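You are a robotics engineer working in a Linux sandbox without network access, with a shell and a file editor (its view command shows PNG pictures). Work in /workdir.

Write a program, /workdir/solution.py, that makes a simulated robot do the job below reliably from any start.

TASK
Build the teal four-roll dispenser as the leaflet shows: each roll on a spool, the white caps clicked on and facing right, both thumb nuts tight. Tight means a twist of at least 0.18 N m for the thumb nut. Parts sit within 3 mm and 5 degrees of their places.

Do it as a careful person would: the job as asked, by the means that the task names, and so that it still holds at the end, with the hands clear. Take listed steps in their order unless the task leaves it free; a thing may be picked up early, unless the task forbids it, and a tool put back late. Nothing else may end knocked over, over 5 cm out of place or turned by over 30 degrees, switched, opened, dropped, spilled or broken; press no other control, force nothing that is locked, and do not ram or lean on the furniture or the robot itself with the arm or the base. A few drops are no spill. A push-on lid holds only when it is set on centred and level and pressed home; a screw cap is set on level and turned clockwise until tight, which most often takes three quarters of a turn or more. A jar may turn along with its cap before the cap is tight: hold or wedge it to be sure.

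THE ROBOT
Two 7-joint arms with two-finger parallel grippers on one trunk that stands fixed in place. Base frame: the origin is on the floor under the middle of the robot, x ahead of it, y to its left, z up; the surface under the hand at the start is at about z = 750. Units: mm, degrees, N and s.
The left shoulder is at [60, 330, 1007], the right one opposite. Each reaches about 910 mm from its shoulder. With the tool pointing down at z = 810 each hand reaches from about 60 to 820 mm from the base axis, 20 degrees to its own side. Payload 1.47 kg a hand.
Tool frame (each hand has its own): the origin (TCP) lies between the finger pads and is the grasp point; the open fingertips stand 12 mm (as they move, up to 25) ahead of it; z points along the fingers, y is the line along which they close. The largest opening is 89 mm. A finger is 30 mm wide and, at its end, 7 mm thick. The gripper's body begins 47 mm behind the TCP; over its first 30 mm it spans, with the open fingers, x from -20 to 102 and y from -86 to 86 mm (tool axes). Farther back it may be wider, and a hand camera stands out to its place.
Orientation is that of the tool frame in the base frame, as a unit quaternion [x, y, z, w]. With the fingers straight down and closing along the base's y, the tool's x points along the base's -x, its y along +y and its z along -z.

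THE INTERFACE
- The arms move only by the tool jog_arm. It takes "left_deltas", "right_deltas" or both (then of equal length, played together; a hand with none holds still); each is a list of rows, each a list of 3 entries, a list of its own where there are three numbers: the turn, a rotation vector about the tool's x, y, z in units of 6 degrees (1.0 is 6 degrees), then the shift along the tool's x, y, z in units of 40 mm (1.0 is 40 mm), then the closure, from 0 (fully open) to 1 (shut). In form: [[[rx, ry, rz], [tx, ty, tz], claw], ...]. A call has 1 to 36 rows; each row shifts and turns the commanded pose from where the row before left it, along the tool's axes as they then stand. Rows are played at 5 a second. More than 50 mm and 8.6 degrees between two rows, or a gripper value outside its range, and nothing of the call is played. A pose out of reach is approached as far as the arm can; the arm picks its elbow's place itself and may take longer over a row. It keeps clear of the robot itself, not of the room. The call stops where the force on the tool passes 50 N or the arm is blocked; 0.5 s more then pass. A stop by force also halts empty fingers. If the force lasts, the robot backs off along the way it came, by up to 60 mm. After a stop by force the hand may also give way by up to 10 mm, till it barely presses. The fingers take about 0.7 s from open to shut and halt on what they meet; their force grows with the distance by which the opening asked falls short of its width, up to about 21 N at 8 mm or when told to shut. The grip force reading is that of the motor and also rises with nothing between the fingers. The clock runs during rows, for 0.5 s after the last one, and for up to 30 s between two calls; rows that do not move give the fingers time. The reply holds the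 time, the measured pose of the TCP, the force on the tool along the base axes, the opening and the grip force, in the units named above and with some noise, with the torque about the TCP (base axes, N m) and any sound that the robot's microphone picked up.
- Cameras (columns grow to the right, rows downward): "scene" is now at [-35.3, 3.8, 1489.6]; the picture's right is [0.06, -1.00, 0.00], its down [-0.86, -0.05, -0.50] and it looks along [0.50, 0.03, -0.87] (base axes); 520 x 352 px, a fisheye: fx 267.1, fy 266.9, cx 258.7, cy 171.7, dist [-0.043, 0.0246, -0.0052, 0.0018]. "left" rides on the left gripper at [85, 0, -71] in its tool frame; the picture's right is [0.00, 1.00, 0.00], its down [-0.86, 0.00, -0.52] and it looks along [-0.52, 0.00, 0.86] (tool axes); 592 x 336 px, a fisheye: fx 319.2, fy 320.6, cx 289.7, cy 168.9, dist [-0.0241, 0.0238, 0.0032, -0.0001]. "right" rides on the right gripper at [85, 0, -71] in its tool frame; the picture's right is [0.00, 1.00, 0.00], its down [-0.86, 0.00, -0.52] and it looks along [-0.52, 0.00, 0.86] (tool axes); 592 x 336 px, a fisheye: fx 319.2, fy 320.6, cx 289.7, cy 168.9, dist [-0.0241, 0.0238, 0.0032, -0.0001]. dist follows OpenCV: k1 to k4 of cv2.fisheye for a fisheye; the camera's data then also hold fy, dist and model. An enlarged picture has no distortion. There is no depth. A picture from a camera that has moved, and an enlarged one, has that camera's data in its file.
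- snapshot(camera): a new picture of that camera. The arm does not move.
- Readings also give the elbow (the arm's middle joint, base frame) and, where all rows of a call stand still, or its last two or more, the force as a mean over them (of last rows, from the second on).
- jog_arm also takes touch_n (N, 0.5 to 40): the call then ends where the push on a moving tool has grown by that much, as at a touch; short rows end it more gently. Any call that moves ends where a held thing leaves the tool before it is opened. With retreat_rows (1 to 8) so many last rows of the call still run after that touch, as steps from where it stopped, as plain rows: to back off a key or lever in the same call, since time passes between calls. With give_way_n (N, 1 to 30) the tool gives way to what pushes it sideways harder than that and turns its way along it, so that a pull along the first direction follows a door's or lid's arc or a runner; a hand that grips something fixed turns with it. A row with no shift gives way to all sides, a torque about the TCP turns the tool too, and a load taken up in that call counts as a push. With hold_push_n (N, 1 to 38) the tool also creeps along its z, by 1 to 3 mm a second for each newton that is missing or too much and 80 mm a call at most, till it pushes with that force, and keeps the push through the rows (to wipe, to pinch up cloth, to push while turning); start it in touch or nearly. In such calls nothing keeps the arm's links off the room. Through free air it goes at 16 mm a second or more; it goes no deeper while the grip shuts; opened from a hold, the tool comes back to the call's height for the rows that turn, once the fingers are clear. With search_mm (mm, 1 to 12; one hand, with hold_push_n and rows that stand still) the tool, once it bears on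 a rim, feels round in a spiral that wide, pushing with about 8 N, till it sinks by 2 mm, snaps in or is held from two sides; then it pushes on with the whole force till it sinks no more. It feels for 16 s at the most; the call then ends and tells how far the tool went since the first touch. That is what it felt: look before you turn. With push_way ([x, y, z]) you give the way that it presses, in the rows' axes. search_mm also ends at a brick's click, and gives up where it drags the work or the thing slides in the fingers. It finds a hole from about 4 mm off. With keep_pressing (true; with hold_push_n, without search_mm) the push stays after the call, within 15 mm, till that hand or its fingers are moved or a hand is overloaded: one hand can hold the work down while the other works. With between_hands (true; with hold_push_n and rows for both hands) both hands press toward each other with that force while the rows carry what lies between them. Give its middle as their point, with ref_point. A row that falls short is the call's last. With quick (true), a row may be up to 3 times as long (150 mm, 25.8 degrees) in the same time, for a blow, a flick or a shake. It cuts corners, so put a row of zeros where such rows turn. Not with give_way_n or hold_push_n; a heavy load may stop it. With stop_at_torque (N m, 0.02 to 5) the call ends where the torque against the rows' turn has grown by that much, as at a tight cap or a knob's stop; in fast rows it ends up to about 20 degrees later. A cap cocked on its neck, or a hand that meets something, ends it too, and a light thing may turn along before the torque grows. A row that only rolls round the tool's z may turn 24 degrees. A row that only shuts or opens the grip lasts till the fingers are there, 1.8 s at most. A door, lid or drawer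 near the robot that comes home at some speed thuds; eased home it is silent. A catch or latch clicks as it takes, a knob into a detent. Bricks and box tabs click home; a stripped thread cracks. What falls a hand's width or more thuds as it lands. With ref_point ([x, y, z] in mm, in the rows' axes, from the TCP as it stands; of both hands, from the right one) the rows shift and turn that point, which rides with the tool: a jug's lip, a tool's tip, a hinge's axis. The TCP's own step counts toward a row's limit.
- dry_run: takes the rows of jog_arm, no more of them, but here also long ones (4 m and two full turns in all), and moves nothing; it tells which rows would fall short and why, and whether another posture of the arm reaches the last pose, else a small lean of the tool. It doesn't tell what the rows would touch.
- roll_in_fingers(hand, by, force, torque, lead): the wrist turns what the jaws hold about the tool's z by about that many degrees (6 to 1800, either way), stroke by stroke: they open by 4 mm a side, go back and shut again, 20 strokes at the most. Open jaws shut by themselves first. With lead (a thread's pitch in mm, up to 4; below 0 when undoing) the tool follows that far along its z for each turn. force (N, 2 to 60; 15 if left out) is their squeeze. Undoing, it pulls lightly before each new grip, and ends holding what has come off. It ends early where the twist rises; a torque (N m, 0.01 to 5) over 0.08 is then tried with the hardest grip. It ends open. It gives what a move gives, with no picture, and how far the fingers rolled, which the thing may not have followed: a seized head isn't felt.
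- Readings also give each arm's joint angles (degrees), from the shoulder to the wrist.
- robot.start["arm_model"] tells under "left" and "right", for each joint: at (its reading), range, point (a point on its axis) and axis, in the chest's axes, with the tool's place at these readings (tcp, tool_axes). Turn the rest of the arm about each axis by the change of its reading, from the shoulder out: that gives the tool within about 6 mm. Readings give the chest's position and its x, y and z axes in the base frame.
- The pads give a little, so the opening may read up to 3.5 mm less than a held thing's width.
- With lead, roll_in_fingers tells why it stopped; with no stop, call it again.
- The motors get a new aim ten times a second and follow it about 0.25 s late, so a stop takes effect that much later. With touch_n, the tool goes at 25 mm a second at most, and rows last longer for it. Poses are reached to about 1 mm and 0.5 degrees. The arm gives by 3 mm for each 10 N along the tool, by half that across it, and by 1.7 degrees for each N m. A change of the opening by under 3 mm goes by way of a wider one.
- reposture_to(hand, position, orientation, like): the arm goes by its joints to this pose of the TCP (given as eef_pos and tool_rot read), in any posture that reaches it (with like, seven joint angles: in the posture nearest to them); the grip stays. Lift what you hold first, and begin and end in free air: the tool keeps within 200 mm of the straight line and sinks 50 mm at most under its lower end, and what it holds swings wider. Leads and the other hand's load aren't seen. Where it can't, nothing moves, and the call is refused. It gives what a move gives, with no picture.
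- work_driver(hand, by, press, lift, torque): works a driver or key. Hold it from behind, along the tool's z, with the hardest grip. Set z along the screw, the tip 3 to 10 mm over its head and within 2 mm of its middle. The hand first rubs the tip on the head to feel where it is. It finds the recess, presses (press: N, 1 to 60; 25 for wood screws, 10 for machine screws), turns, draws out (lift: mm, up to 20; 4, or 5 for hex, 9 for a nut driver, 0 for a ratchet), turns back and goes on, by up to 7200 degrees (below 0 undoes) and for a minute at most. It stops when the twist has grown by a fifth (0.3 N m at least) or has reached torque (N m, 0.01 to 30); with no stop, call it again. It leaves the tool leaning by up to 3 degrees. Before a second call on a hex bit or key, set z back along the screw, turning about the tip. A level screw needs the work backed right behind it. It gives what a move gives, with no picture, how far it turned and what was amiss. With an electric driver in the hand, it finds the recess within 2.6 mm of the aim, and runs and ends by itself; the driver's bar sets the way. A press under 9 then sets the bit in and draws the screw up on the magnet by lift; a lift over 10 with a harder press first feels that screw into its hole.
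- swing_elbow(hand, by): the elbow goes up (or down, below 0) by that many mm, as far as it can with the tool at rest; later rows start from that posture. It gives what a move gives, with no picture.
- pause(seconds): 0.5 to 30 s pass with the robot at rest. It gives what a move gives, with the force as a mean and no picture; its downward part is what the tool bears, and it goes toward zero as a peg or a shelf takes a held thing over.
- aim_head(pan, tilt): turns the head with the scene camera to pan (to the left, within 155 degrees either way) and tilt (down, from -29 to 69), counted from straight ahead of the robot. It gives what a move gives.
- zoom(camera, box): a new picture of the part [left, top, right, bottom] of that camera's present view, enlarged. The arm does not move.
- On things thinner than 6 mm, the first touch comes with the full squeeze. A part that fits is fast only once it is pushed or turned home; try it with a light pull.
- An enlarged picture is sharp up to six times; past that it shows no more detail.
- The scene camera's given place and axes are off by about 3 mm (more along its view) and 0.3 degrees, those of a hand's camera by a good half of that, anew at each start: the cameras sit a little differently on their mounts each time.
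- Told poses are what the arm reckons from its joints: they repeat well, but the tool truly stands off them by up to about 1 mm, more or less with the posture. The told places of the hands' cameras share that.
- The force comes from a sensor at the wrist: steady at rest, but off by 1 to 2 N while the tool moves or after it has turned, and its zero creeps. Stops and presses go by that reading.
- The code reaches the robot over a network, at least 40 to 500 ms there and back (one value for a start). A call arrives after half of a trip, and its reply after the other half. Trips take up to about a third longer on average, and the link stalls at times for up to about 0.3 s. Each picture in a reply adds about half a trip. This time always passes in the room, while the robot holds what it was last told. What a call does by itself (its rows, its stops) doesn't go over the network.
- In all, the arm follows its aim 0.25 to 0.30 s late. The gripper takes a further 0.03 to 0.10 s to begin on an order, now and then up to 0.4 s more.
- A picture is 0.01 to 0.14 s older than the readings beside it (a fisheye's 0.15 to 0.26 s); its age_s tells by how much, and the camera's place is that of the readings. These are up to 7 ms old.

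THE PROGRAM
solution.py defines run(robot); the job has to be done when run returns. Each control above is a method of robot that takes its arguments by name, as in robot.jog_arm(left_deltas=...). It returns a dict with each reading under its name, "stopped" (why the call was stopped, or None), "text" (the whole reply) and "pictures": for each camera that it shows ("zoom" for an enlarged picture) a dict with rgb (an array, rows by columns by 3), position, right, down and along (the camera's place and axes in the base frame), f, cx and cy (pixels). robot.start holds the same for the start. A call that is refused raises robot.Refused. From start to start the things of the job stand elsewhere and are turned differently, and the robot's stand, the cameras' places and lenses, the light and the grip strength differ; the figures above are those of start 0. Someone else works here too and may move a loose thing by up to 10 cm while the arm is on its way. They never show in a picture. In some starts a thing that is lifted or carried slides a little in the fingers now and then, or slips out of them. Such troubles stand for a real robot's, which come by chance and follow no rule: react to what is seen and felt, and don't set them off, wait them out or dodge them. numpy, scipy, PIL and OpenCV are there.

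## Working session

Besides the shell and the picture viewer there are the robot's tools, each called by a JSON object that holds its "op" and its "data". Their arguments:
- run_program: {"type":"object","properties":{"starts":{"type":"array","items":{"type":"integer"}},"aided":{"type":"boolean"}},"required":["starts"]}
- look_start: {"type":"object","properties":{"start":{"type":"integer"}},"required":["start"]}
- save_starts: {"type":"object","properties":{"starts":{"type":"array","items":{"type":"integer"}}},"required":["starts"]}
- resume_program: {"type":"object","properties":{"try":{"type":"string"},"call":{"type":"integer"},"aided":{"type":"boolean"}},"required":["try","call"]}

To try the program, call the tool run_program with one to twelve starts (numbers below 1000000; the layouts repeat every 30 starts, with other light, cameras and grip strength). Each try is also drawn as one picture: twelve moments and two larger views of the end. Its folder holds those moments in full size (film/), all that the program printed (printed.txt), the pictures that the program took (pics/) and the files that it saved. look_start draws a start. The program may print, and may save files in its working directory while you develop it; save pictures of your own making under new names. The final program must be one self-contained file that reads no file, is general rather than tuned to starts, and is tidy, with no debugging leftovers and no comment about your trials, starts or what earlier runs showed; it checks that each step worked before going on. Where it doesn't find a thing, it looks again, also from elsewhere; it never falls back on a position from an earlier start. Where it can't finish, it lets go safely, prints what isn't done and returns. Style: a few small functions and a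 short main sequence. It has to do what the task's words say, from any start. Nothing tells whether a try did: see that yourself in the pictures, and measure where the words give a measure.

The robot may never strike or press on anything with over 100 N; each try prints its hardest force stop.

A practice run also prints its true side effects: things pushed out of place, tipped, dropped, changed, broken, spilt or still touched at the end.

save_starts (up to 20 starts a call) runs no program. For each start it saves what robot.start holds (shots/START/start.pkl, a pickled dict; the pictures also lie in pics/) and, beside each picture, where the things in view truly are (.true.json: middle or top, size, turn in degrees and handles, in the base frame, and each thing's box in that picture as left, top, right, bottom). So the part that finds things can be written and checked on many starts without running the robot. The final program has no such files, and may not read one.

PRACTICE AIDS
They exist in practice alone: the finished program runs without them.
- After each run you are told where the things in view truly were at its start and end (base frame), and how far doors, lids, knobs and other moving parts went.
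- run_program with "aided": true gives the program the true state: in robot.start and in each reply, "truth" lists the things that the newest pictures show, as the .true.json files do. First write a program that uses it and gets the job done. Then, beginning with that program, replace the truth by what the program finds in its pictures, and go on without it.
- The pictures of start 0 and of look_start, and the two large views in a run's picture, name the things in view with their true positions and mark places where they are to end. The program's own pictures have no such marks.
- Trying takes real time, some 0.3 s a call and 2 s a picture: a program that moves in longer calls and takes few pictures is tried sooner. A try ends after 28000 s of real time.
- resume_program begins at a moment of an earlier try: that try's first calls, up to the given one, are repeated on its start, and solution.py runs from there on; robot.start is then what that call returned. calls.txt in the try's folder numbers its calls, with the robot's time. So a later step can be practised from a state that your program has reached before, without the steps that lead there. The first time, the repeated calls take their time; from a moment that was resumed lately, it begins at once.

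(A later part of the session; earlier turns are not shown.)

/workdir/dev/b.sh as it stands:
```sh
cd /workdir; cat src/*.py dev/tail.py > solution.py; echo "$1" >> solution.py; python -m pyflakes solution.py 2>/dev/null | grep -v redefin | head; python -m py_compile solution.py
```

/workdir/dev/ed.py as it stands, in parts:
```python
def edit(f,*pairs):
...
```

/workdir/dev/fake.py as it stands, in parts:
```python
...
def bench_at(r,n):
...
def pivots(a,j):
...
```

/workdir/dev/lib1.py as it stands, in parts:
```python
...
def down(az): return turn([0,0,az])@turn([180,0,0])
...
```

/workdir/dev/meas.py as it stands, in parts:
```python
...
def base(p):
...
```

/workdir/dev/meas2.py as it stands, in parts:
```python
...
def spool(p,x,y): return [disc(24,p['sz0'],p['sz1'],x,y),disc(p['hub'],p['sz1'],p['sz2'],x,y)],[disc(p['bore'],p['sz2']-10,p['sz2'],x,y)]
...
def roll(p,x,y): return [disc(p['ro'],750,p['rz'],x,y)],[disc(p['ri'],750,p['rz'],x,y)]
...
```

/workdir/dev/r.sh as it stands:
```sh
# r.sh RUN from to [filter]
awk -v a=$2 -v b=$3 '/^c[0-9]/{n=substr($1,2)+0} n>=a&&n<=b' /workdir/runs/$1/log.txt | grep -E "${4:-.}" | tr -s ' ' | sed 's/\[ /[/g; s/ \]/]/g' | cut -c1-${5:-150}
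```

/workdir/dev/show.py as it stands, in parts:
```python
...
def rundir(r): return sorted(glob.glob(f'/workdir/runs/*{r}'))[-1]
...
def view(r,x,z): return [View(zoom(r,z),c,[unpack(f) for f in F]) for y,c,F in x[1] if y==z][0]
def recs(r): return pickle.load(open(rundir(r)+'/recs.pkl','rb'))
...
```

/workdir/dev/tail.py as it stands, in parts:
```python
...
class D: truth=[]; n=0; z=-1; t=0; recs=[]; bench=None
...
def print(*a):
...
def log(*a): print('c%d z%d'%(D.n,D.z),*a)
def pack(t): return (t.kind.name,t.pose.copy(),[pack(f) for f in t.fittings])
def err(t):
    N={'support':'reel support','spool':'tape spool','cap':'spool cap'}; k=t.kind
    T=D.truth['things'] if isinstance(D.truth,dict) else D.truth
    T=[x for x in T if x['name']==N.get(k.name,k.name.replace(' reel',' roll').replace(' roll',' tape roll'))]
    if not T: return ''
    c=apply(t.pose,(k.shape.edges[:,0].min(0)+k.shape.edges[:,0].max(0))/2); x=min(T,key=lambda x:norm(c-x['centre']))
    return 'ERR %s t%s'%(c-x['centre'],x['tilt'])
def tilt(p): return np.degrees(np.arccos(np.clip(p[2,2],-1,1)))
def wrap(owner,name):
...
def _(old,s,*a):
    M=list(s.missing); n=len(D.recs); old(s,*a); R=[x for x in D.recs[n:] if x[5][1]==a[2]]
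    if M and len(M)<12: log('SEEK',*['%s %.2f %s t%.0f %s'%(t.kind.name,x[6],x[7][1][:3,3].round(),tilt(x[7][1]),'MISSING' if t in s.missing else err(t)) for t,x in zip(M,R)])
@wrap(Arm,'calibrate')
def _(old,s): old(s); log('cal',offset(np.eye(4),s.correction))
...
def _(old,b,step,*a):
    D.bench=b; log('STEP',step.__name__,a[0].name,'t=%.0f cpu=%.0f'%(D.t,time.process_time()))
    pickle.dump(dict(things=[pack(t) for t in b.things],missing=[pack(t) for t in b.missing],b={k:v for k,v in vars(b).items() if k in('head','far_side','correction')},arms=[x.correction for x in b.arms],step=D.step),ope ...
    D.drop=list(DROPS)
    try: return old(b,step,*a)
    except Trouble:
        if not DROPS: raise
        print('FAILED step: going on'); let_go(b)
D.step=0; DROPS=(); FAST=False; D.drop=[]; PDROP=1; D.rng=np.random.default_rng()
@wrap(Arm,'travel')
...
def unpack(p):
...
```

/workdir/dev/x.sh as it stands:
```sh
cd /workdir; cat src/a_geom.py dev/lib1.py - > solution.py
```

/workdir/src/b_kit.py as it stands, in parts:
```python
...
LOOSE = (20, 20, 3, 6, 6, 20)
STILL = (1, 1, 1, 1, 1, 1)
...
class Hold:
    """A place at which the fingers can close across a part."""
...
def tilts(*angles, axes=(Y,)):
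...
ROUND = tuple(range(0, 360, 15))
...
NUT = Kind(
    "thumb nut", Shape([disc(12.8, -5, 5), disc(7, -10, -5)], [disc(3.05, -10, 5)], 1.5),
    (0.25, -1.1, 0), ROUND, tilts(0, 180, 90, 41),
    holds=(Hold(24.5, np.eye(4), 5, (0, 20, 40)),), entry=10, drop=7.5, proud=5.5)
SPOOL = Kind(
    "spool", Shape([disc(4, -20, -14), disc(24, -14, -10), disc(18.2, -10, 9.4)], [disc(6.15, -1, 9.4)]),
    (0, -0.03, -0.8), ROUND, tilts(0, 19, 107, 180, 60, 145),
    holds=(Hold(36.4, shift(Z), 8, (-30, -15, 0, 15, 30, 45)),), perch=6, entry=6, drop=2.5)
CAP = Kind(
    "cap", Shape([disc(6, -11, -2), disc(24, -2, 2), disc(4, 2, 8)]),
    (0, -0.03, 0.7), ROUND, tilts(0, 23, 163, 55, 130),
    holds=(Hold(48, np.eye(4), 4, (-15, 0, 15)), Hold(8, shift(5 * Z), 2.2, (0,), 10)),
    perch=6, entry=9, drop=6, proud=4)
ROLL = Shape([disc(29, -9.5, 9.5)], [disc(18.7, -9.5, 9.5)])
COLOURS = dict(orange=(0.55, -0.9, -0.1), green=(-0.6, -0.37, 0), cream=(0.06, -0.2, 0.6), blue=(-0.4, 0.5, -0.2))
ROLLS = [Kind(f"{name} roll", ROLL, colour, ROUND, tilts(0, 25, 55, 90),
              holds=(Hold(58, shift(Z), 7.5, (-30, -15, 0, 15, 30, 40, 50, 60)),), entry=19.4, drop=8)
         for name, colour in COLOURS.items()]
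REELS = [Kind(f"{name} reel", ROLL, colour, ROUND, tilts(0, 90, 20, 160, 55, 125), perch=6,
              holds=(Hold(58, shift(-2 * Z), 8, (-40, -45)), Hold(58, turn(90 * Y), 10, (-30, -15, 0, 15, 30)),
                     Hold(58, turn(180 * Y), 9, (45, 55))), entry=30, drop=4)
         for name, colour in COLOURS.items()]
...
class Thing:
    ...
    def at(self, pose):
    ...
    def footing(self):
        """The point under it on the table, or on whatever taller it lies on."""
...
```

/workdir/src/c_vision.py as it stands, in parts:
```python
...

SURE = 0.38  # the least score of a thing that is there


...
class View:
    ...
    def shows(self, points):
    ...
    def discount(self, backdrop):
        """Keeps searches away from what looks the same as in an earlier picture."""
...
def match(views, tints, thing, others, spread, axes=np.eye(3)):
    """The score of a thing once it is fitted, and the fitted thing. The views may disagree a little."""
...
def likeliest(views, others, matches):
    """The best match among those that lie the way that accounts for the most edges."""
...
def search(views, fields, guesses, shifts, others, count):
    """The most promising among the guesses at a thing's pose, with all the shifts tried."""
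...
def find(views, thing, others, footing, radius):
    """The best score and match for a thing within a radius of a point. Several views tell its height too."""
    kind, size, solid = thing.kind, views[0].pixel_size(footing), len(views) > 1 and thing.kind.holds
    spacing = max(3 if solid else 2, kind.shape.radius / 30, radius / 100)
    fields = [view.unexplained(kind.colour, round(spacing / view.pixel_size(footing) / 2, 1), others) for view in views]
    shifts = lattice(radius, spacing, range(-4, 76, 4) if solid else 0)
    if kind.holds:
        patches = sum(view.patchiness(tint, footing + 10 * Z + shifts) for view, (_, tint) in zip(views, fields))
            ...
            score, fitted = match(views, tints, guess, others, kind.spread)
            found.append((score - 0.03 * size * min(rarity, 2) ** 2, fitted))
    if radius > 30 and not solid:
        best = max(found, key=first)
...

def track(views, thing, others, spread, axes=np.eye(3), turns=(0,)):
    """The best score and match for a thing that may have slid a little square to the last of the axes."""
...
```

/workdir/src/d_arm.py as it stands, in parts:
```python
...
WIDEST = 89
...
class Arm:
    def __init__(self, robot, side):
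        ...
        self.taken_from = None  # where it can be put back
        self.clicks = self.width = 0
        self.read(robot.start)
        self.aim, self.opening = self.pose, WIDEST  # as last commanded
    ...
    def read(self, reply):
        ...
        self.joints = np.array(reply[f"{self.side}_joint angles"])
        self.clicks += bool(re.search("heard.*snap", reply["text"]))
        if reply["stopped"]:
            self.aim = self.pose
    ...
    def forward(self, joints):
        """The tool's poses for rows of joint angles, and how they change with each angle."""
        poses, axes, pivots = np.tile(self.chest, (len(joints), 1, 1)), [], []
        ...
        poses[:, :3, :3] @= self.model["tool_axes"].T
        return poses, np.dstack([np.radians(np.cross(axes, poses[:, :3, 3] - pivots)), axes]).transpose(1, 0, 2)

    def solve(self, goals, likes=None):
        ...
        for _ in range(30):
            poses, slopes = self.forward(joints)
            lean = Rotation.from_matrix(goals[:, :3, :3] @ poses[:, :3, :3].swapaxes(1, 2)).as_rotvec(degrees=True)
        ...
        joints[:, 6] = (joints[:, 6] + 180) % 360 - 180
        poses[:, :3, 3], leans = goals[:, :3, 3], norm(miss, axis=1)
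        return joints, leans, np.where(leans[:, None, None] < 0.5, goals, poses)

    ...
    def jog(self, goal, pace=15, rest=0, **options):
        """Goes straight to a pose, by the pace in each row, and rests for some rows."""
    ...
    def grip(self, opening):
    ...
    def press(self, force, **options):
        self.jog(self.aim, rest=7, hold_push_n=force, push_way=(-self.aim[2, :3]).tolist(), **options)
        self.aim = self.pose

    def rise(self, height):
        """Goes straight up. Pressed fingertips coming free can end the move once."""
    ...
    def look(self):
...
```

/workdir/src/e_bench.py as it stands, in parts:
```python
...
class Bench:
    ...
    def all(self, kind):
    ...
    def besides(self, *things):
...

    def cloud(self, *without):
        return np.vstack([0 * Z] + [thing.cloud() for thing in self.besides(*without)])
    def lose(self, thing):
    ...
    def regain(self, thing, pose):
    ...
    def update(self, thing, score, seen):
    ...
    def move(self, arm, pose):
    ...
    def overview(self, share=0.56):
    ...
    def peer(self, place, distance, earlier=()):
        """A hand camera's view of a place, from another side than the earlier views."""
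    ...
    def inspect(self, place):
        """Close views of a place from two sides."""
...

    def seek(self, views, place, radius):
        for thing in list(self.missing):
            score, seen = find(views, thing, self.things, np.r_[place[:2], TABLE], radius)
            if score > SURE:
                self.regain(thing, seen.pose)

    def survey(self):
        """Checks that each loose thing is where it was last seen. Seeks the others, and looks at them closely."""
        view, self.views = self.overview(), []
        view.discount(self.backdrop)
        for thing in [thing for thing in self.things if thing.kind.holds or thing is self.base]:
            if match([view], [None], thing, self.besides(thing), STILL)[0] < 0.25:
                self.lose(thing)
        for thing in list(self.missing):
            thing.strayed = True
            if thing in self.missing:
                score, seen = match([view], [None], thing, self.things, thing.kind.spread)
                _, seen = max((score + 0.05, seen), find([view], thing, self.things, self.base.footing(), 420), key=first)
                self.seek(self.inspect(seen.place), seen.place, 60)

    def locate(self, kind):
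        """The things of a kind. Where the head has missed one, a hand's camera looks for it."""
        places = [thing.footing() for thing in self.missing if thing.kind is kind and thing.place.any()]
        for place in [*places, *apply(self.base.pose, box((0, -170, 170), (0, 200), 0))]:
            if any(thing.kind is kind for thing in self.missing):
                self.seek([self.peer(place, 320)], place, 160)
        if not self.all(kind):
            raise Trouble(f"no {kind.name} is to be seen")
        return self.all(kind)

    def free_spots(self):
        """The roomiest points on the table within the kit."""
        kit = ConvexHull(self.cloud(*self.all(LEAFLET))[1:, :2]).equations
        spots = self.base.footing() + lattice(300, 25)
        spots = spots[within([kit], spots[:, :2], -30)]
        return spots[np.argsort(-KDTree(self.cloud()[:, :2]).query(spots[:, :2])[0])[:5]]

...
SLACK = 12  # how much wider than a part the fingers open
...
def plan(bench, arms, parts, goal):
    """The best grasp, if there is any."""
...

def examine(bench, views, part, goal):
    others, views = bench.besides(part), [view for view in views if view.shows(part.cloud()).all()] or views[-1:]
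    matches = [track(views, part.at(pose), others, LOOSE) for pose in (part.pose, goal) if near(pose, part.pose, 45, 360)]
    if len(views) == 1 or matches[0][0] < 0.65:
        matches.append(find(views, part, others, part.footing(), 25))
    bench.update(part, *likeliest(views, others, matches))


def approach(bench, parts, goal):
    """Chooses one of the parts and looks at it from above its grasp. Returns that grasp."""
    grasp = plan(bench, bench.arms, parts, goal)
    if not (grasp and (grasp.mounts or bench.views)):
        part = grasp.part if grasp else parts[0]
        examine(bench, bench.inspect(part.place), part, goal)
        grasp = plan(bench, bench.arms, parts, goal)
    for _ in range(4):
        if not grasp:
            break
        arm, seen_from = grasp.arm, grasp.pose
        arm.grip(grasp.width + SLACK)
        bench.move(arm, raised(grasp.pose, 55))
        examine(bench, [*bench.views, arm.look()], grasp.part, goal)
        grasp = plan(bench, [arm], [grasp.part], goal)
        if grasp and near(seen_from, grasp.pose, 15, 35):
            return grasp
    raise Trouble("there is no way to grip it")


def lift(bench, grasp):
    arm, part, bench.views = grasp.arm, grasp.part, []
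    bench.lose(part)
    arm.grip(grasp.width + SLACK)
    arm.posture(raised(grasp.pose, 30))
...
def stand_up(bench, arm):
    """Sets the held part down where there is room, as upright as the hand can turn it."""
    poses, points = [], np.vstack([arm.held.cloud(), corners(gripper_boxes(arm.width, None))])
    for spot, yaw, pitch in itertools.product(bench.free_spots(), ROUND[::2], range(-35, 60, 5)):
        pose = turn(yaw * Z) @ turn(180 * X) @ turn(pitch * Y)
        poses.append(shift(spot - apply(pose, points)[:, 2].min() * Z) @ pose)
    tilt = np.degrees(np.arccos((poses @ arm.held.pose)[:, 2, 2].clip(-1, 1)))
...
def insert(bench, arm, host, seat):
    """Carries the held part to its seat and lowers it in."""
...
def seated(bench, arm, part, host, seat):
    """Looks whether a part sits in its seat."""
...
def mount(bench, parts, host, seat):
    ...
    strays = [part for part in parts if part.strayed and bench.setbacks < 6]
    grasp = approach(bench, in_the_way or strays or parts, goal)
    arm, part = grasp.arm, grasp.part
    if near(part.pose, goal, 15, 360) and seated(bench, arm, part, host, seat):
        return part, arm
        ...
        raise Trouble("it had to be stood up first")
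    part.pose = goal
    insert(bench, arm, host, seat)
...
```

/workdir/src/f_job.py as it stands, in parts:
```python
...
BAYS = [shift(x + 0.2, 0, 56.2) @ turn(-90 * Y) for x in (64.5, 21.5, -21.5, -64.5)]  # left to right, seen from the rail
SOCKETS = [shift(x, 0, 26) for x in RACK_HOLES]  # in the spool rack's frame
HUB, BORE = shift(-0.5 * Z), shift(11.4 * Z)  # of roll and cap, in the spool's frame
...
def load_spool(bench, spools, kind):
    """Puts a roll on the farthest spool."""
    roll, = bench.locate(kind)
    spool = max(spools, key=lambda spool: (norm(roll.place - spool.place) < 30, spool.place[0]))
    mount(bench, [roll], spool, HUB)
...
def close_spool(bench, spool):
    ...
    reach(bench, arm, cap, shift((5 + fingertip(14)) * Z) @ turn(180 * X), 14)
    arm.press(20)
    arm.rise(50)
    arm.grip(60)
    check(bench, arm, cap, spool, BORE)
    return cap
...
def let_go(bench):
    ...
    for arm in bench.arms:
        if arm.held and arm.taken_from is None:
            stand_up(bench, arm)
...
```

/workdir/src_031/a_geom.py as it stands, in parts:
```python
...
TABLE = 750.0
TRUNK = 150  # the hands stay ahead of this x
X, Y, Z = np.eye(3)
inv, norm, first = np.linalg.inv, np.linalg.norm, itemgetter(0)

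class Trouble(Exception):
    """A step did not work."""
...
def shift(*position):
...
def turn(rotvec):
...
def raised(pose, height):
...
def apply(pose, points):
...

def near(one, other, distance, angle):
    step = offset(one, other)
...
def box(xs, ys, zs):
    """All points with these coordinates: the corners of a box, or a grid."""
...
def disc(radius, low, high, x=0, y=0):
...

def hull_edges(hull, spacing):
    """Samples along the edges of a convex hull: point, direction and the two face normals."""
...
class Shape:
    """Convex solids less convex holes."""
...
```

View /workdir/runs/034_start12/film.png

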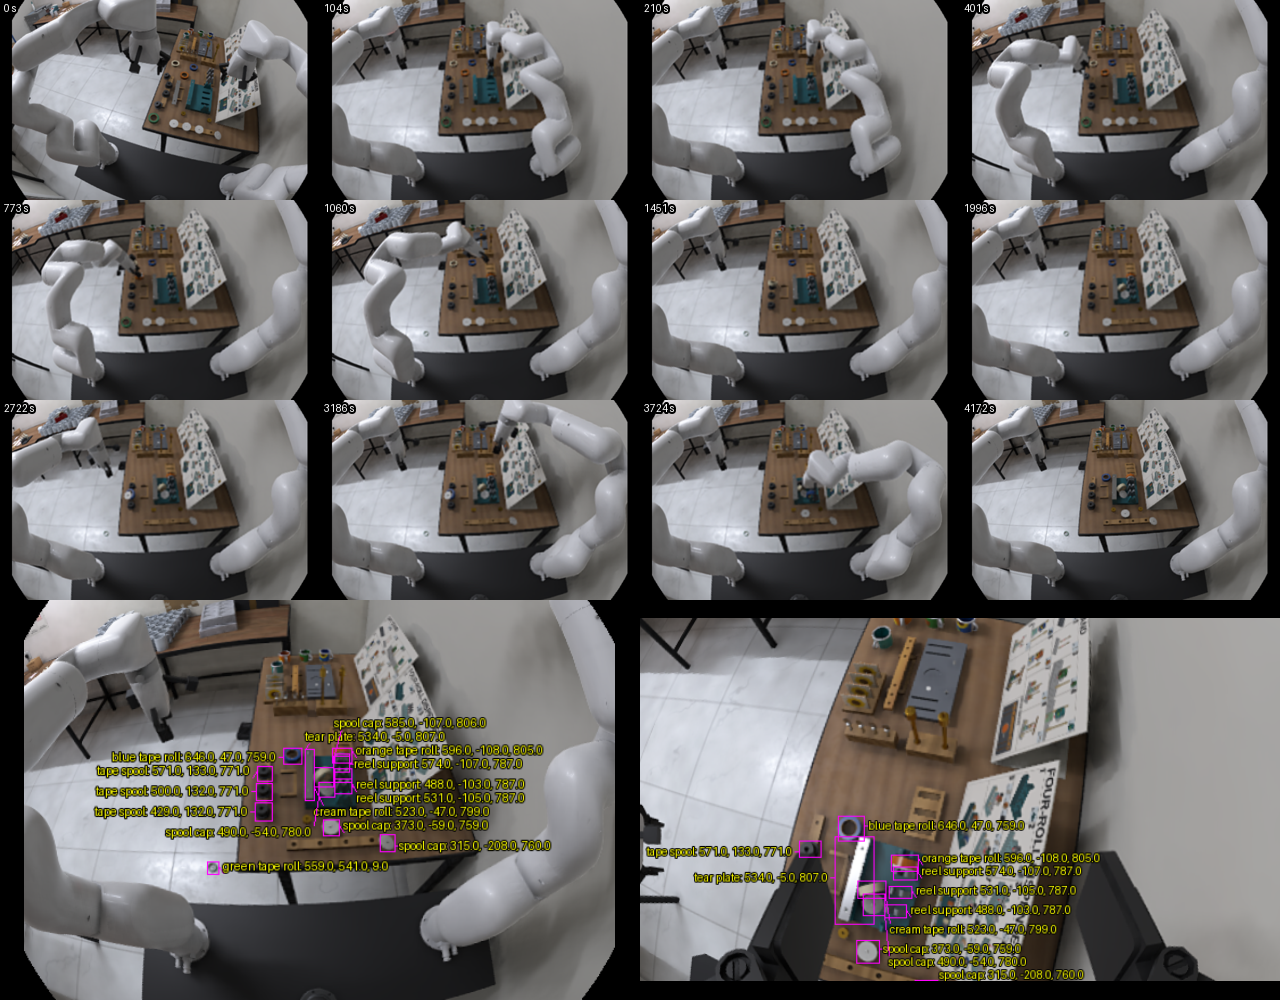

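```bash
cd /workdir && cat > /tmp/e.py <<'EOF'
import sys; sys.path.insert(0,'dev')
from ed import edit
edit('src/a_geom.py',
"TRUNK = 150  # the hands stay ahead of this x\n","TRUNK = 150  # the hands stay ahead of this x\nWALL = -330  # the elbows stay left of this y\n",
"def hull_edges(",'''def peg(radius, foot, tip, chamfer):
    return np.vstack([disc(radius, foot, tip - np.sign(tip - foot) * chamfer), disc(radius - chamfer, foot, tip)])


def hull_edges(''',
"def near(one, other, distance, angle):","def near(one, other, distance, angle=360):")
edit('src/b_kit.py',
"Shape([disc(6, -11, -2), disc(24, -2, 2), disc(4, 2, 8)])","Shape([peg(5.85, -2, -11, 1.5), disc(24, -2, 2), peg(4, 2, 8, 0.8)])",
"tilts(0, 23, 163, 55, 130),\n","tilts(0, 23, 163, 180, 55, 130), tilts(40, 75, 95, 115, 148),\n",
"tilts(0, 25, 55, 90),\n              holds=(Hold(58, shift(Z), 7.5, (-30, -15, 0, 15, 30, 40, 50, 60)),), entry=19.4, drop=8)",
"tilts(0, 25, 55, 90), tilts(12, 40, 72), entry=19.4, drop=8,\n              holds=(Hold(58, shift(Z), 7.5, (-30, -15, 0, 15, 30, 40, 50, 60)), Hold(19, RIM, 0, (), 20)))",
"Hold(58, turn(180 * Y), 9, (45, 55))), entry=30","Hold(58, turn(180 * Y), 9, (45, 55)), Hold(27.4, RIM, 0, (), 20)), entry=30",
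"COLOURS = dict(","RIM = turn(90 * X) @ shift(21 * Z)  # of a roll that stands on edge\nCOLOURS = dict(")
edit('src/c_vision.py',
"SURE = 0.38  # the least score of a thing that is there\n","SURE = 0.38  # the least score of a thing that is where it is expected\nCERTAIN = 0.55  # and of one that turns up elsewhere\n",
"found.append((score - 0.03 * size * min(rarity, 2) ** 2, fitted))","found.append((score if solid else score - 0.03 * size * min(rarity, 2) ** 2, fitted))")
edit('src/d_arm.py',
"        self.clicks = self.width = 0\n","        self.width = WIDEST\n",
"""        self.clicks += bool(re.search("heard.*snap", reply["text"]))\n""","",
"and how they change with each angle.","how they change with each angle, and the elbow's places.",
"        return poses, np.dstack([np.radians(np.cross(axes, poses[:, :3, 3] - pivots)), axes]).transpose(1, 0, 2)\n",
"        slopes = np.dstack([np.radians(np.cross(axes, poses[:, :3, 3] - pivots)), axes])\n        return poses, slopes.swapaxes(0, 1), pivots[3]\n",
"poses, slopes = self.forward(joints)","poses, slopes, elbows = self.forward(joints)",
"goals[:, :3, 3], norm(miss, axis=1)\n","goals[:, :3, 3], np.where(elbows[:, 1] > WALL, norm(miss, axis=1), np.inf)\n",
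"""        self.jog(self.aim, rest=7, hold_push_n=force, push_way=(-self.aim[2, :3]).tolist(), **options)
        self.aim = self.pose
""",'''        """Presses straight down. Tells whether a click was heard."""
        reply = self.jog(self.aim, rest=7, hold_push_n=force, push_way=(-self.aim[2, :3]).tolist(), **options)
        self.aim = self.pose
        return bool(re.search("heard.*snap", reply["text"]))
''')
s=open('src/e_bench.py').read().replace(', 45, 360)',', 45)').replace(', 15, 360)',', 15)'); open('src/e_bench.py','w').write(s)
edit('src/e_bench.py',
("    def seek(self","        if not self.all(kind):"),'''    def seek(self, views, place, radius):
        for thing in list(self.missing):
            if thing.kind is SPOOL and any(it.kind in ROLLS and near(it.pose, thing.pose, 25) for it in self.things):
                score, seen = 1, thing  # the roll hides it
            else:
                score, seen = find(views, thing, self.things, np.r_[place[:2], TABLE], radius)
            if score > (CERTAIN if thing.strayed and thing.kind.holds else SURE):
                self.regain(thing, seen.pose)

    def recover(self, view, footing, radius):
        """Looks closely wherever a view hints at a missing thing."""
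        for thing in self.missing:
            thing.strayed = True
        for thing in list(self.missing):
            if thing in self.missing:
                score, seen = match([view], [None], thing, self.things, thing.kind.spread)
                score, seen = max((score + 0.05, seen), find([view], thing, self.things, footing, radius), key=first)
                if score > 0.15:
                    self.seek(self.inspect(seen.place), seen.place, 60)

    def survey(self):
        """Checks that each loose thing is where it was last seen, and seeks those that are not."""
        view, self.views = self.overview(), []
        view.discount(self.backdrop)
        for thing in [thing for thing in self.things if thing.kind.holds or thing is self.base]:
            if match([view], [None], thing, self.besides(thing), STILL)[0] < 0.25:
                self.lose(thing)
        self.recover(view, self.base.footing(), 420)

    def locate(self, kind):
        """The things of a kind. Where the head has missed one, a hand's camera looks for it."""
        places = [thing.footing() for thing in self.missing if thing.kind is kind and thing.place.any()]
        for place in [*places, *apply(self.base.pose, box((0, -170, 170), (30, 200), 0))]:
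            if any(thing.kind is kind for thing in self.missing):
                self.recover(self.peer(place, 320), np.r_[place[:2], TABLE], 160)
''',
("def examine(","def lift("),'''def examine(bench, views, part, goal):
    others, views = bench.besides(part), [view for view in views if view.shows(part.cloud()).all()] or views[-1:]
    poses = [part.pose, goal] if goal is not None and near(goal, part.pose, 45) else [part.pose]
    if len(views) > 1 and part.kind in (CAP, NUT):  # they look much the same upside down
        poses.append(part.pose @ turn(180 * X))
    matches = [track(views, part.at(pose), others, LOOSE) for pose in poses]
    if len(views) == 1 or matches[0][0] < CERTAIN:
        matches.append(find(views, part, others, part.footing(), 25))
    bench.update(part, *likeliest(views, others, matches))


def approach(bench, parts, goal=None):
    """Chooses one of the parts and looks at it from above its grasp. Returns that grasp, if there is any."""
    grasp = plan(bench, bench.arms, parts, goal)
    if parts and not (grasp and (grasp.mounts or bench.views)):
        part = grasp.part if grasp else parts[0]
        examine(bench, bench.inspect(part.place), part, goal)
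        grasp = plan(bench, bench.arms, parts, goal)
    for _ in range(4):
        if not grasp:
            break
        arm, seen_from = grasp.arm, grasp.pose
        arm.grip(grasp.width + SLACK)
        bench.move(arm, raised(grasp.pose, 55))
        examine(bench, [*bench.views, arm.look()], grasp.part, goal)
        grasp = plan(bench, [arm], [grasp.part], goal)
        if grasp and near(seen_from, grasp.pose, 15, 35):
            return grasp
    return None


''',
"def lift(bench, grasp):\n","def lift(bench, grasp):\n    if not grasp:\n        raise Trouble(\"there is no way to grip it\")\n",
"""    for spot, yaw, pitch in itertools.product(bench.free_spots(), ROUND[::2], range(-35, 60, 5)):
        pose = turn(yaw * Z) @ turn(180 * X) @ turn(pitch * Y)
""","""    for spot, yaw, tilt in itertools.product(bench.free_spots(), ROUND[::2], [*tilts(*range(-35, 60, 5)), 35 * X, -35 * X]):
        pose = turn(yaw * Z) @ turn(180 * X) @ turn(tilt)
""",
("    arm, part = grasp.arm, grasp.part\n    if near(part.pose, goal, 15)","    part.pose = goal"),
'''    if grasp and near(grasp.part.pose, goal, 15) and seated(bench, grasp.arm, grasp.part, host, seat):
        return grasp.part, grasp.arm
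    grasp = grasp or approach(bench, bench.neighbours(parts[0]))
    lift(bench, grasp)
    arm, part = grasp.arm, grasp.part
    if not grasp.mounts:
        stand_up(bench, arm)
        raise Trouble(f"the {part.kind.name} had to be set down first")
''',
"    grasp = approach(bench, in_the_way or strays or parts, goal)\n","    parts = in_the_way or strays or parts\n    grasp = approach(bench, parts, goal)\n",
"    def cloud(self, *without):",'''    def neighbours(self, part):
        """What could be moved to make room round a part."""
        return [it for it in self.besides(part) if it.kind.holds and it.kind is not SPOOL and near(it.pose, part.pose, 60)]

    def cloud(self, *without):''')
edit('src/f_job.py',
"on the farthest spool","on the nearest spool",
"spool = max(spools, key=lambda spool: (norm(roll.place - spool.place) < 30, spool.place[0]))","spool = min(spools, key=lambda spool: norm(roll.place - spool.place))",
"""    arm.press(20)
    arm.rise(50)
    arm.grip(60)
""","""    clicked = arm.press(20) or bench.views  # or a close look found it sitting there already
    arm.rise(50)
    arm.grip(60)
    if not clicked:
        bench.lose(cap)
        raise Trouble("the cap did not click")
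""",
"if arm.held and arm.taken_from is None:","if arm.held and (arm.taken_from is None or bench.setbacks > 2):")
edit('dev/tail.py',
("    try: return old(b,step,*a)","D.step=0"),"    return old(b,step,*a)\n",
("    M=list(s.missing); n=len","@wrap(Arm,'calibrate')"),'''    M=list(s.missing); n=len(D.recs); old(s,*a); R=[x for x in D.recs[n:] if x[5][1]==a[2]]
    if M and len(M)<12: log('SEEK',*['%s %.2f %s t%.0f %s'%(x[3][0],x[6],x[7][1][:3,3].round().astype(int),tilt(x[7][1]),err(unpack(x[7]),1)) for x in R],*['MISSING '+t.kind.name for t in s.missing])
''',
"def err(t):","def err(t,quiet=0):",
"    return 'ERR %s t%s'","    if quiet and norm(c-x['centre'])<4 and abs(x['tilt']-tilt(t.pose))<8: return ''\n    return 'ERR %s t%s'")
open('dev/l.py','w').write('''import sys,glob,re
for d in sorted(glob.glob('/workdir/runs/%s*'%sys.argv[1])):
    out=['== '+d[-12:]]; last=None
    for l in open(d+'/log.txt'):
        l=re.sub(r'\\[ ','[',re.sub(' +',' ',l.strip())); m=re.match(r'c(\\d+) z(\\d+) (.*)',l); c,z,t=m.groups() if m else ('','',l)
        if t.startswith('DROP'): out.append('\\nc%s %s'%(c,re.sub(r'\\.\\d*','',t)))
        elif t.startswith('SEEK'): out.append('| z%s%s'%(z,t[4:]))
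        elif t.startswith('PEER'): out.append('P')
        elif 'RESCUE' in t: out.append('R')
        elif 'plan inf' in t: out.append('X')
        elif re.search('REFUSED|END|blocked|leant|passed|overload|pop|crack',t) or 'POSTURE' in t and 'left the' not in t: out.append('\\n'+l[:200])
        elif not m and t and 'slipped out' not in t: out.append('<%s>'%t[:150].split(': ',1)[-1].replace('had to be set down first','SETDOWN').replace('is not where it was expected','GONE').replace('the ',''))
        elif 'left the tool' in t and 'w 0' in t: out.append('\\nc%s SLIP'%c)
    print('\\n'.join(x[:int(sys.argv[2]) if sys.argv[2:] else 700] for x in ' '.join(out).split('\\n')))
''')
EOF
python /tmp/e.py && sh dev/b.sh "" && cat > /tmp/t5.py <<'EOF'
import sys; sys.path.insert(0,'dev')
from fake import *
def show(g): return 'none' if not g else '%.0f %s %s z%s w%s %s'%(g.cost,g.arm.side,g.pose[:3,3].round(),g.pose[:3,2].round(1),g.width,g.mounts)
for r in ('032_start28','029_start9'):
    ns=sorted(int(os.path.basename(f)[5:-4]) for f in glob.glob(rundir(r)+'/state*')); b=bench_at(r,ns[6]); keep=[t for t in b.things if t.kind is not SPOOL]
    S=sorted([b.rack.pose@s for s in SOCKETS],key=lambda p:p[0,3])
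    for k in range(4):
        reel=Thing(REELS[0],S[k]@HUB,[Thing(SPOOL, inv(HUB)), Thing(CAP, inv(HUB) @ BORE)]); b.things=keep+[reel]+[Thing(SPOOL,S[j]) for j in range(4) if j!=k]
        t0=time.time(); print(r,k,show(plan(b,b.arms,[reel],b.base.pose@BAYS[1])),'%.1fs'%(time.time()-t0))
    for pose in (shift(0,57,49)@turn(90*Y),shift(0,57,49)@turn(-90*Y),shift(0,57,49)@turn(90*X),shift(0,57,39)@turn(17*Y),shift(0,57,39)@turn(163*Y),shift(0,57,39)@turn(17*X)):
        reel.pose=b.base.pose@pose; t0=time.time(); print(show(plan(b,b.arms,[reel],b.base.pose@BAYS[1])),'%.1fs'%(time.time()-t0))
EOF
python /tmp/t5.py
```

```text
032_start28 0 45 left [423. 131. 792.] z[ 0.7  0.2 -0.7] w58 True 0.2s
032_start28 1 46 left [505. 136. 792.] z[-0.6 -0.4 -0.7] w58 True 0.2s
032_start28 2 45 left [575. 137. 792.] z[-0.6 -0.4 -0.7] w58 True 0.2s
032_start28 3 41 left [643. 139. 792.] z[-0.4 -0.6 -0.7] w58 True 0.3s
22 left [535. -57. 835.] z[-0. -0. -1.] w27.4 False 10.0s
24 left [535. -57. 835.] z[-0. -0. -1.] w27.4 False 7.8s
19 left [535. -52. 810.] z[-0. -0. -1.] w58 True 0.4s
14 left [539. -61. 804.] z[-0.3 -0.  -1. ] w58 False 5.2s
14 left [529. -61. 806.] z[ 0.3 -0.  -1. ] w58 False 9.3s
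66 left [535. -50. 806.] z[-0.  -0.5 -0.9] w58 True 0.4s
029_start9 0 40 left [420.  32. 792.] z[ 0.7  0.2 -0.7] w58 True 0.4s
029_start9 1 45 left [503.  37. 792.] z[-0.6 -0.4 -0.7] w58 True 0.4s
029_start9 2 44 left [573.  37. 792.] z[-0.6 -0.4 -0.7] w58 True 0.4s
029_start9 3 40 left [640.  39. 792.] z[-0.4 -0.6 -0.7] w58 True 0.4s
22 left [ 534. -155.  834.] z[-0. -0. -1.] w27.4 False 16.3s
24 left [ 534. -155.  834.] z[-0. -0. -1.] w27.4 False 16.5s
23 right [ 534. -150.  809.] z[-0. -0. -1.] w58 True 0.9s
18 right [ 539. -159.  803.] z[-0.3 -0.  -1. ] w58 False 8.7s
14 left [ 529. -159.  805.] z[ 0.3 -0.  -1. ] w58 False 5.4s
65 left [ 534. -148.  805.] z[ 0.  -0.5 -0.9] w58 True 0.2s
```

```bash
cd /workdir && sh dev/b.sh "FAST=True; DROPS=('roll','cap','reel'); SKIP=('thumb nut',)"
```

```text
(no output)
```

{"op": "run_program", "data": {"starts": [11,25], "aided": true}}

```text
start 11: the program ran to its end; ended at 764 s after 473 calls; force stops 0; side effects: none; picture: runs/035_start11/film.png
truly, at the start (base frame, mm): reel support middle [762.0, -172.0, 785.0], turned 180.0 degrees; reel support middle [720.0, -172.0, 785.0], turned 180.0 degrees; reel support middle [678.0, -172.0, 785.0], turned 180.0 degrees; tape spool middle [641.0, 126.0, 765.0], turned 158.0 degrees; orange tape roll middle [699.0, -84.0, 759.0], turned 91.0 degrees; tape spool middle [570.0, 83.0, 771.0], turned 180.0 degrees; green tape roll middle [338.0, 83.0, 759.0], turned -177.0 degrees; tape spool middle [500.0, 83.0, 771.0], turned 180.0 degrees; cream tape roll middle [813.0, 73.0, 759.0], turned -96.0 degrees; tape spool middle [430.0, 83.0, 771.0], turned 180.0 degrees; blue tape roll middle [796.0, -27.0, 759.0], turned -6.0 degrees;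 tear plate middle [501.0, 21.0, 764.0], turned -177.0 degrees; spool cap middle [323.0, -7.0, 765.0], turned 180.0 degrees; spool cap middle [323.0, -77.0, 765.0], turned 180.0 degrees; spool cap middle [323.0, -147.0, 765.0], turned 180.0 degrees; spool cap middle [312.0, -246.0, 761.0], turned -32.0 degrees
truly, at the end (base frame, mm): reel support middle [535.0, -159.0, 787.0], turned -180.0 degrees; reel support middle [578.0, -159.0, 787.0], turned -179.0 degrees; reel support middle [492.0, -159.0, 787.0], turned -179.0 degrees; tape spool middle [654.0, 32.0, 765.0], turned 79.0 degrees; orange tape roll middle [656.0, 32.0, 769.0], turned 143.0 degrees; tape spool middle [570.0, 83.0, 771.0], turned -180.0 degrees; green tape roll middle [338.0, 83.0, 759.0], turned -177.0 degrees; tape spool middle [500.0, 83.0, 771.0], turned 180.0 degrees; cream tape roll middle [813.0, 73.0, 759.0], turned -96.0 degrees; tape spool middle [430.0, 83.0, 771.0], turned 180.0 degrees; blue tape roll middle [796.0, -27.0, 759.0], turned -6.0 degrees; tear plate middle [535.0, -59.0, 807.0], turned 180.0 degrees; spool cap middle [323.0, -7.0, 765.0], turned 180.0 degrees; spool cap middle [323.0, -77.0, 765.0], turned 180.0 degrees; spool cap middle [657.0, 33.0, 780.0], turned -75.0 degrees; spool cap middle [312.0, -246.0, 761.0], turned -32.0 degrees

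start 25: the program ran to its end; ended at 3176 s after 1864 calls; force stops 0; side effects: none; picture: runs/035_start25/film.png
truly, at the start (base frame, mm): reel support middle [762.0, -122.0, 785.0], turned 180.0 degrees; reel support middle [720.0, -122.0, 785.0], turned 180.0 degrees; reel support middle [678.0, -122.0, 785.0], turned 180.0 degrees; tape spool middle [640.0, 133.0, 771.0], turned 180.0 degrees; orange tape roll middle [665.0, 53.0, 759.0], turned 177.0 degrees; tape spool middle [570.0, 133.0, 771.0], turned 180.0 degrees; green tape roll middle [323.0, 145.0, 759.0], turned -174.0 degrees; tape spool middle [500.0, 133.0, 771.0], turned 180.0 degrees; cream tape roll middle [770.0, 70.0, 759.0], turned -43.0 degrees; tape spool middle [412.0, 161.0, 766.0], turned -77.0 degrees; blue tape roll middle [778.0, -33.0, 759.0], turned -19.0 degrees; tear plate middle [494.0, 66.0, 764.0], turned -175.0 degrees; spool cap middle [323.0, 43.0, 765.0], turned 180.0 degrees; spool cap middle [323.0, -27.0, 765.0], turned 180.0 degrees; spool cap middle [300.0, -123.0, 761.0], turned 77.0 degrees; spool cap middle [331.0, -238.0, 759.0], turned 15.0 degrees
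truly, at the end (base frame, mm): reel support middle [492.0, -109.0, 787.0], turned 180.0 degrees; reel support middle [578.0, -109.0, 787.0], turned -180.0 degrees; reel support middle [535.0, -109.0, 787.0], turned -180.0 degrees; tape spool middle [594.0, -110.0, 806.0], turned 90.0 degrees; orange tape roll middle [599.0, -110.0, 805.0], turned -89.0 degrees; tape spool middle [519.0, -110.0, 806.0], turned 90.0 degrees; green tape roll middle [557.0, -110.0, 805.0], turned -90.0 degrees; tape spool middle [465.0, -109.0, 806.0], turned -90.0 degrees; cream tape roll middle [514.0, -110.0, 805.0], turned -90.0 degrees; tape spool middle [561.0, -110.0, 806.0], turned -90.0 degrees; blue tape roll middle [470.0, -109.0, 805.0], turned 90.0 degrees; tear plate middle [534.0, -9.0, 807.0], turned 180.0 degrees; spool cap middle [480.0, -109.0, 806.0], turned 90.0 degrees; spool cap middle [503.0, -110.0, 806.0], turned -90.0 degrees; spool cap middle [546.0, -110.0, 806.0], turned 90.0 degrees; spool cap middle [609.0, -110.0, 806.0], turned 90.0 degrees
```

```bash
cd /workdir; python dev/l.py 035
```

```text
== /035_start11 <fingers did not close on it> | z31 orange roll 0.92 [667 -13 759] t0 
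c227 DROP orange roll [649 46 812] | z35 orange roll 0.93 [672 48 768] t18 
c293 DROP cap [610 61 851] | z42 cap 0.83 [543 37 761] t2 <cap did not click> | z48 orange roll 0.57 [639 85 770] t14 ERR [-0.9 1. -5.4] t0 cap 0.85 [639 83 787] t2 
c409 DROP orange reel [624 12 874] | z58 orange reel 0.79 [655 32 769] t166 ERR [-0.9 -0.1 0.2] t16 
c433 z58 repo [535.8 -274.8 1435.6] F [-0.1 -0.7 -0.6] w 70.4 the right forearm leant on something, up to 55 N stopped: the arm was blocked (forearm on something outside) SHORT of [580.2 -178.7 1339.7 
orange reel: stopped (right hand): the arm was blocked (forearm on something outside); the commanded pose is now the measured one 
c434 z58 repo [513.4 -245.2 1468.5] F [-0.4 -1.5 -0.6] w 70.4 the right forearm leant on something, up to 7 N 
c437 z59 repo [519.8 -271.2 1448.4] F [-0.2 -1.4 -0.5] w 70.4 the right forearm leant on something, up to 39 N stopped: the arm was blocked SHORT of [580. -179. 1339.] POSTURE [72.6, -31.7, -30.7, 86. 
orange reel: stopped (right hand): the arm was blocked; the commanded pose is now the measured one 
c438 z59 repo [507.1 -242.9 1470.7] F [-0.2 -1.5 -0.8] w 70.4 the right forearm leant on something, up to 12 N 
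c441 z60 repo [519.9 -271.8 1448.5] F [-0.4 -1.7 -0.5] w 70.4 the right forearm leant on something, up to 37 N stopped: the arm was blocked SHORT of [579.9 -178.9 1339. ] POSTURE [73.1, -31.7, -30.9,  
orange reel: stopped (right hand): the arm was blocked; the commanded pose is now the measured one 
c442 z60 repo [506.6 -242.8 1471. ] F [-0.5 -1.6 -0.9] w 70.4 the right forearm leant on something, up to 14 N 
c445 z61 repo [499.9 -276.6 1466.3] F [-0.6 -1.6 -0.9] w 70.4 the right forearm leant on something, up to 48 N stopped: the arm was blocked (forearm on something outside) SHORT of [580.2 -179.3 1339.  
orange reel: stopped (right hand): the arm was blocked (forearm on something outside); the commanded pose is now the measured one 
c446 z61 repo [497.5 -237.7 1477.3] F [-0.4 -1.4 -1. ] w 70.4 the right forearm leant on something, up to 12 N 
c449 z62 repo [527. -273.1 1441.8] F [0.1 -1.5 -0.5] w 70.4 the right forearm leant on something, up to 48 N stopped: the arm was blocked (forearm on something outside) SHORT of [580. -178.6 1339.3] P 
orange reel: stopped (right hand): the arm was blocked (forearm on something outside); the commanded pose is now the measured one 
c450 z62 repo [509.1 -244.1 1470. ] F [0.2 -1.7 -0.8] w 70.4 the right forearm leant on something, up to 9 N 
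c453 z63 repo [529.2 -257.8 1434. ] F [-0.5 -2.4 -0.6] w 70.4 the right forearm leant on something, up to 100 N stopped: the arm was blocked (forearm on something outside) SHORT of [580.2 -178.8 1339. 
orange reel: stopped (right hand): the arm was blocked (forearm on something outside); the commanded pose is now the measured one 
c457 z64 repo [498.9 -275.1 1464.1] F [-0.8 -1.6 -0.7] w 70.4 the right forearm leant on something, up to 50 N stopped: the arm was blocked (forearm on something outside) SHORT of [579.5 -179. 1340.1] 
orange reel: stopped (right hand): the arm was blocked (forearm on something outside); the commanded pose is now the measured one 
c461 z65 repo [501.9 -276.2 1464.2] F [-0.5 -2. -1. ] w 70.4 the right forearm leant on something, up to 39 N stopped: the arm was blocked SHORT of [579.7 -179. 1339.9] POSTURE [71.4, -31.8, -28.7, 83 
orange reel: stopped (right hand): the arm was blocked; the commanded pose is now the measured one 
c462 z65 repo [497.1 -238.1 1477. ] F [-0.3 -1.1 -0.9] w 70.4 the right forearm leant on something, up to 14 N 
c465 z66 repo [519.2 -270.5 1447.9] F [-0.6 -1. -0.8] w 70.4 the right forearm leant on something, up to 40 N stopped: the arm was blocked SHORT of [580.1 -178.9 1339.8] POSTURE [72.7, -31.8, -30.6, 8 
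orange reel: stopped (right hand): the arm was blocked; the commanded pose is now the measured one 
c466 z66 repo [507.2 -242.4 1470.2] F [-0.4 -1.2 -0.8] w 70.4 the right forearm leant on something, up to 9 N 
c469 z67 repo [499.2 -276.6 1467.6] F [-0.8 -1.9 -0.6] w 70.4 the right forearm leant on something, up to 62 N stopped: the arm was blocked (forearm on something outside) SHORT of [579.7 -179.3 1340.2 
orange reel: stopped (right hand): the arm was blocked (forearm on something outside); the commanded pose is now the measured one 
c470 z67 repo [496.9 -237.4 1478.6] F [-0.4 -1.2 -1.2] w 70.4 the right forearm leant on something, up to 11 N 
c473 z68 repo [519.3 -271.9 1449. ] F [-0.8 -1.8 -0.4] w 70.4 the right forearm leant on something, up to 39 N stopped: the arm was blocked SHORT of [580.4 -178.7 1339. ] POSTURE [67.9, -30.3, -29.3,  
orange reel: stopped (right hand): the arm was blocked; the commanded pose is now the measured one <Traceback (most recent call last):> <File "solution.py", line 1327, in <lambda>> <f(old,*a,**k)> <~^^^^^^^^^^^^> <File "solution.py", line 1363, in _> <return old(b,step,*a)> <File "solution.py", line 1271, in attempt> <raise Trouble("gave up")> <gave up> 
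c473 z68 END t=764 cpu=194
== /035_start25 
c192 DROP orange roll [665 53 789 ] | z30 orange roll 0.93 [665 54 759] t0 
c246 DROP cap [392 -163 846] | z37 cap 0.82 [388 -90 762] t18 
c316 DROP orange reel [610 -51 880] | z46 orange reel 0.84 [536 -55 788] t167 R R <orange reel SETDOWN> | z50 orange reel 0.86 [682 19 769] t168 R R <orange reel SETDOWN> | z54 orange reel 0.82 [693 -1 768] t166 R R R <orange reel SETDOWN> | z59 orange reel 0.77 [681 14 769] t13 ERR [-1. 0.1 0.1] t164 
c508 DROP green roll [322 144 828] | z67 green roll 0.87 [331 150 759] t0 
c576 DROP cap [348 -25 803] | z75 cap 0.80 [356 -21 770] t7 thumb nut 0.66 [378 -18 761] t4 
c666 DROP green reel [497 -0 880] | z86 green reel 0.71 [536 -70 799] t117 
c738 DROP cream roll [602 121 830] | z94 cream roll 0.91 [681 89 759] t1 
c799 DROP cap [458 60 835] | z101 cap 0.85 [486 68 769] t177 R R <cap SETDOWN> | z105 cap 0.88 [708 63 759] t5 
c914 DROP cream reel [570 133 812] | z115 cream reel 0.87 [569 133 776] t1 
c987 DROP blue roll [621 63 845] | z123 blue roll 0.92 [613 47 760] t0 
c1047 DROP cap [483 124 822] | z130 blue roll 0.54 [498 132 776] t0 cap 0.80 [490 125 797] t2 spool 0.70 [500 141 775] t153 ERR [-0.5 7. 9. ] t0 MISSING blue roll R R R <fingers met something on their way down> | z137 blue roll 0.82 [498 132 775] t0 <it does not sit right> | z145 blue roll 0.79 [500 135 773] t3 <blue roll GONE> | z151 blue roll 0.54 [660 67 758] t1 cap 0.87 [655 57 770] t5 MISSING blue roll P | z154 blue roll 0.80 [661 69 760] t0 <it does not sit right> | z164 blue roll 0.52 [501 134 776] t1 spool 0.34 [501 130 781] t23 ERR [3. -5.1 5.1] t0 cap 0.84 [510 139 797] t1 MISSING blue roll MISSING spool | z166 blue roll 0.86 [500 133 774] t0 <it does not sit right> | z175 blue rol
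c1769 DROP blue reel [640 134 837] | z238 blue reel 0.82 [659 92 769] t166 ERR [-0.9 0.6 -0.3] t16 R R <blue reel SETDOWN> | z242 blue reel 0.70 [405 65 778] t90 
c1864 z245 END t=3176 cpu=699
```

```bash
cd /workdir && sh dev/r.sh 035_start11 318 400 "see|jog_|target|:" 130 | head -24; sh dev/r.sh 035_start11 426 433 "plan|repo" 420 | sed 's/the right forearm.*SHORT/SHORT/'; python dev/l.py 035_start25 2500 | grep "^c1047" | cut -c700-
```

```text
c318 z43 see cap 0.84 [542.5 36.7 760.8] t0.9 moved [-0.1 -0.5 -0.2] ERR [-0.5 -0.3 0.3] t0
c320 z43 jog_ touch_n=8 [542.4 36.2 788.4] F [0. -0.2 -0.3] w 19.6
c328 z44 see cap 0.67 [638.1 83. 821.7] t1.1 moved [0.1 -0.2 -0.2] ERR [-0.9 -0.1 -0.8] t1
c328 z44 see spool 0.81 [639.5 83.8 775.7] t0.3 moved [0.7 1. -0.] ERR [-0.4 0.8 -0.6] t0
c328 z44 target [639.5 83.5 814.9]
c330 z44 jog_ touch_n=4 [639.7 82.8 815.3] F [1.1 -1.4 2.5] w 8.0 heard: snap
c334 z45 see spool 0.91 [640.3 84. 775.8] t0.3 moved [0.8 0.2 0.1] ERR [-0.7 1. -0.5] t0
c334 z45 see cap 0.79 [639.9 83. 787.4] t0.2 moved [0.4 -0.8 0.3] ERR [-1.1 0. -0.1] t0
c338 z45 jog_ touch_n=8 [639.9 82.6 816.8] F [0.2 -0.2 0.1] w 14.0
c339 z45 jog_ hold_push_n=20 [641.9 81. 814.3] F [-3.1 0.6 17.] w 12.8
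orange reel: the cap did not click
c371 z49 see orange roll 0.88 [639.2 83.5 775.4] t0.5 moved [0.1 -1.5 5.8] ERR [-0.8 -0.5 0.4] t0
c373 z50 see spool 0.60 [640.3 84. 775.8] t0.3 moved [0. 0. 0.] ERR [0.3 1. -0.5] t0
c373 z50 see orange roll 0.91 [639.2 83.6 775.6] t0.4 moved [0. 0. 0.2] ERR [-0.8 -0.4 0.6] t0
c378 z51 see cap 0.87 [639.3 83.1 787.3] t3.9 moved [0.7 0.1 0.3] ERR [-0.8 0.1 -0.2] t0
c380 z52 see spool 0.71 [639.3 83.5 775.7] t0.3 moved [-1. -0.5 -0.] ERR [-0.7 0.5 -0.6] t0
c380 z52 see cap 0.86 [639.4 83.2 787.6] t4.1 moved [0.1 0.1 0.2] ERR [-0.7 0.2 0.1] t0
c384 z52 jog_ touch_n=8 [639.6 83.2 816.6] F [-0.2 0. 0.2] w 14.0
c385 z52 jog_ hold_push_n=20 [641.5 82.4 814.2] F [-7. 3.6 20.] w 14.4
c386 z52 jog_ [640.5 82.9 814.4] F [-0.5 0. 1.7] w 13.6 row 2: the held thing left the tool
c390 z53 see spool 0.89 [639.9 82.8 775.7] t0.2 moved [0.6 -0.7 -0.] ERR [-0.1 -0.2 -0.6] t0
c390 z53 see cap 0.87 [639.7 82.5 787.5] t4.2 moved [0.3 -0.7 -0.1] ERR [-0.4 -0.5 -0.] t0
c428 z58 plan 56.1 right orange reel [652.4 40.2 785.8] z [0.4 -0.7 -0.6] cam [0.6 -0.3 0.7] w 58 
c433 z58 repo [535.8 -274.8 1435.6] F [-0.1 -0.7 -0.6] w 70.4 SHORT of [580.2 -178.7 1339.7] POSTURE [74.9, -30.5, -34.9, 85.3, -49.0, 68.7, 41.1] [16. -20.7 0.4 109.7 -3.2 27.6 25.3]
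ll 0.50 [500 132 776] t0 cap 0.82 [491 127 797] t2 spool 0.65 [501 134 767] t6 ERR [0.6 1.1 -9. ] t0 MISSING blue roll R R R R R R R <cap SETDOWN> | z183 blue roll 0.95 [500 132 775] t0 cap 0.22 [467 99 836] t148 ERR [56.9 33.5 76.8] t0 MISSING cap | z185 cap 0.85 [409 65 760] t3 <it does not go in> | z201 blue roll 0.92 [659 64 761] t0 <it does not go in> | z210 blue roll 0.92 [661 67 758] t0 <it does not go in> | z222 blue roll 0.87 [656 63 760] t0 spool 0.79 [607 71 770] t16 
```

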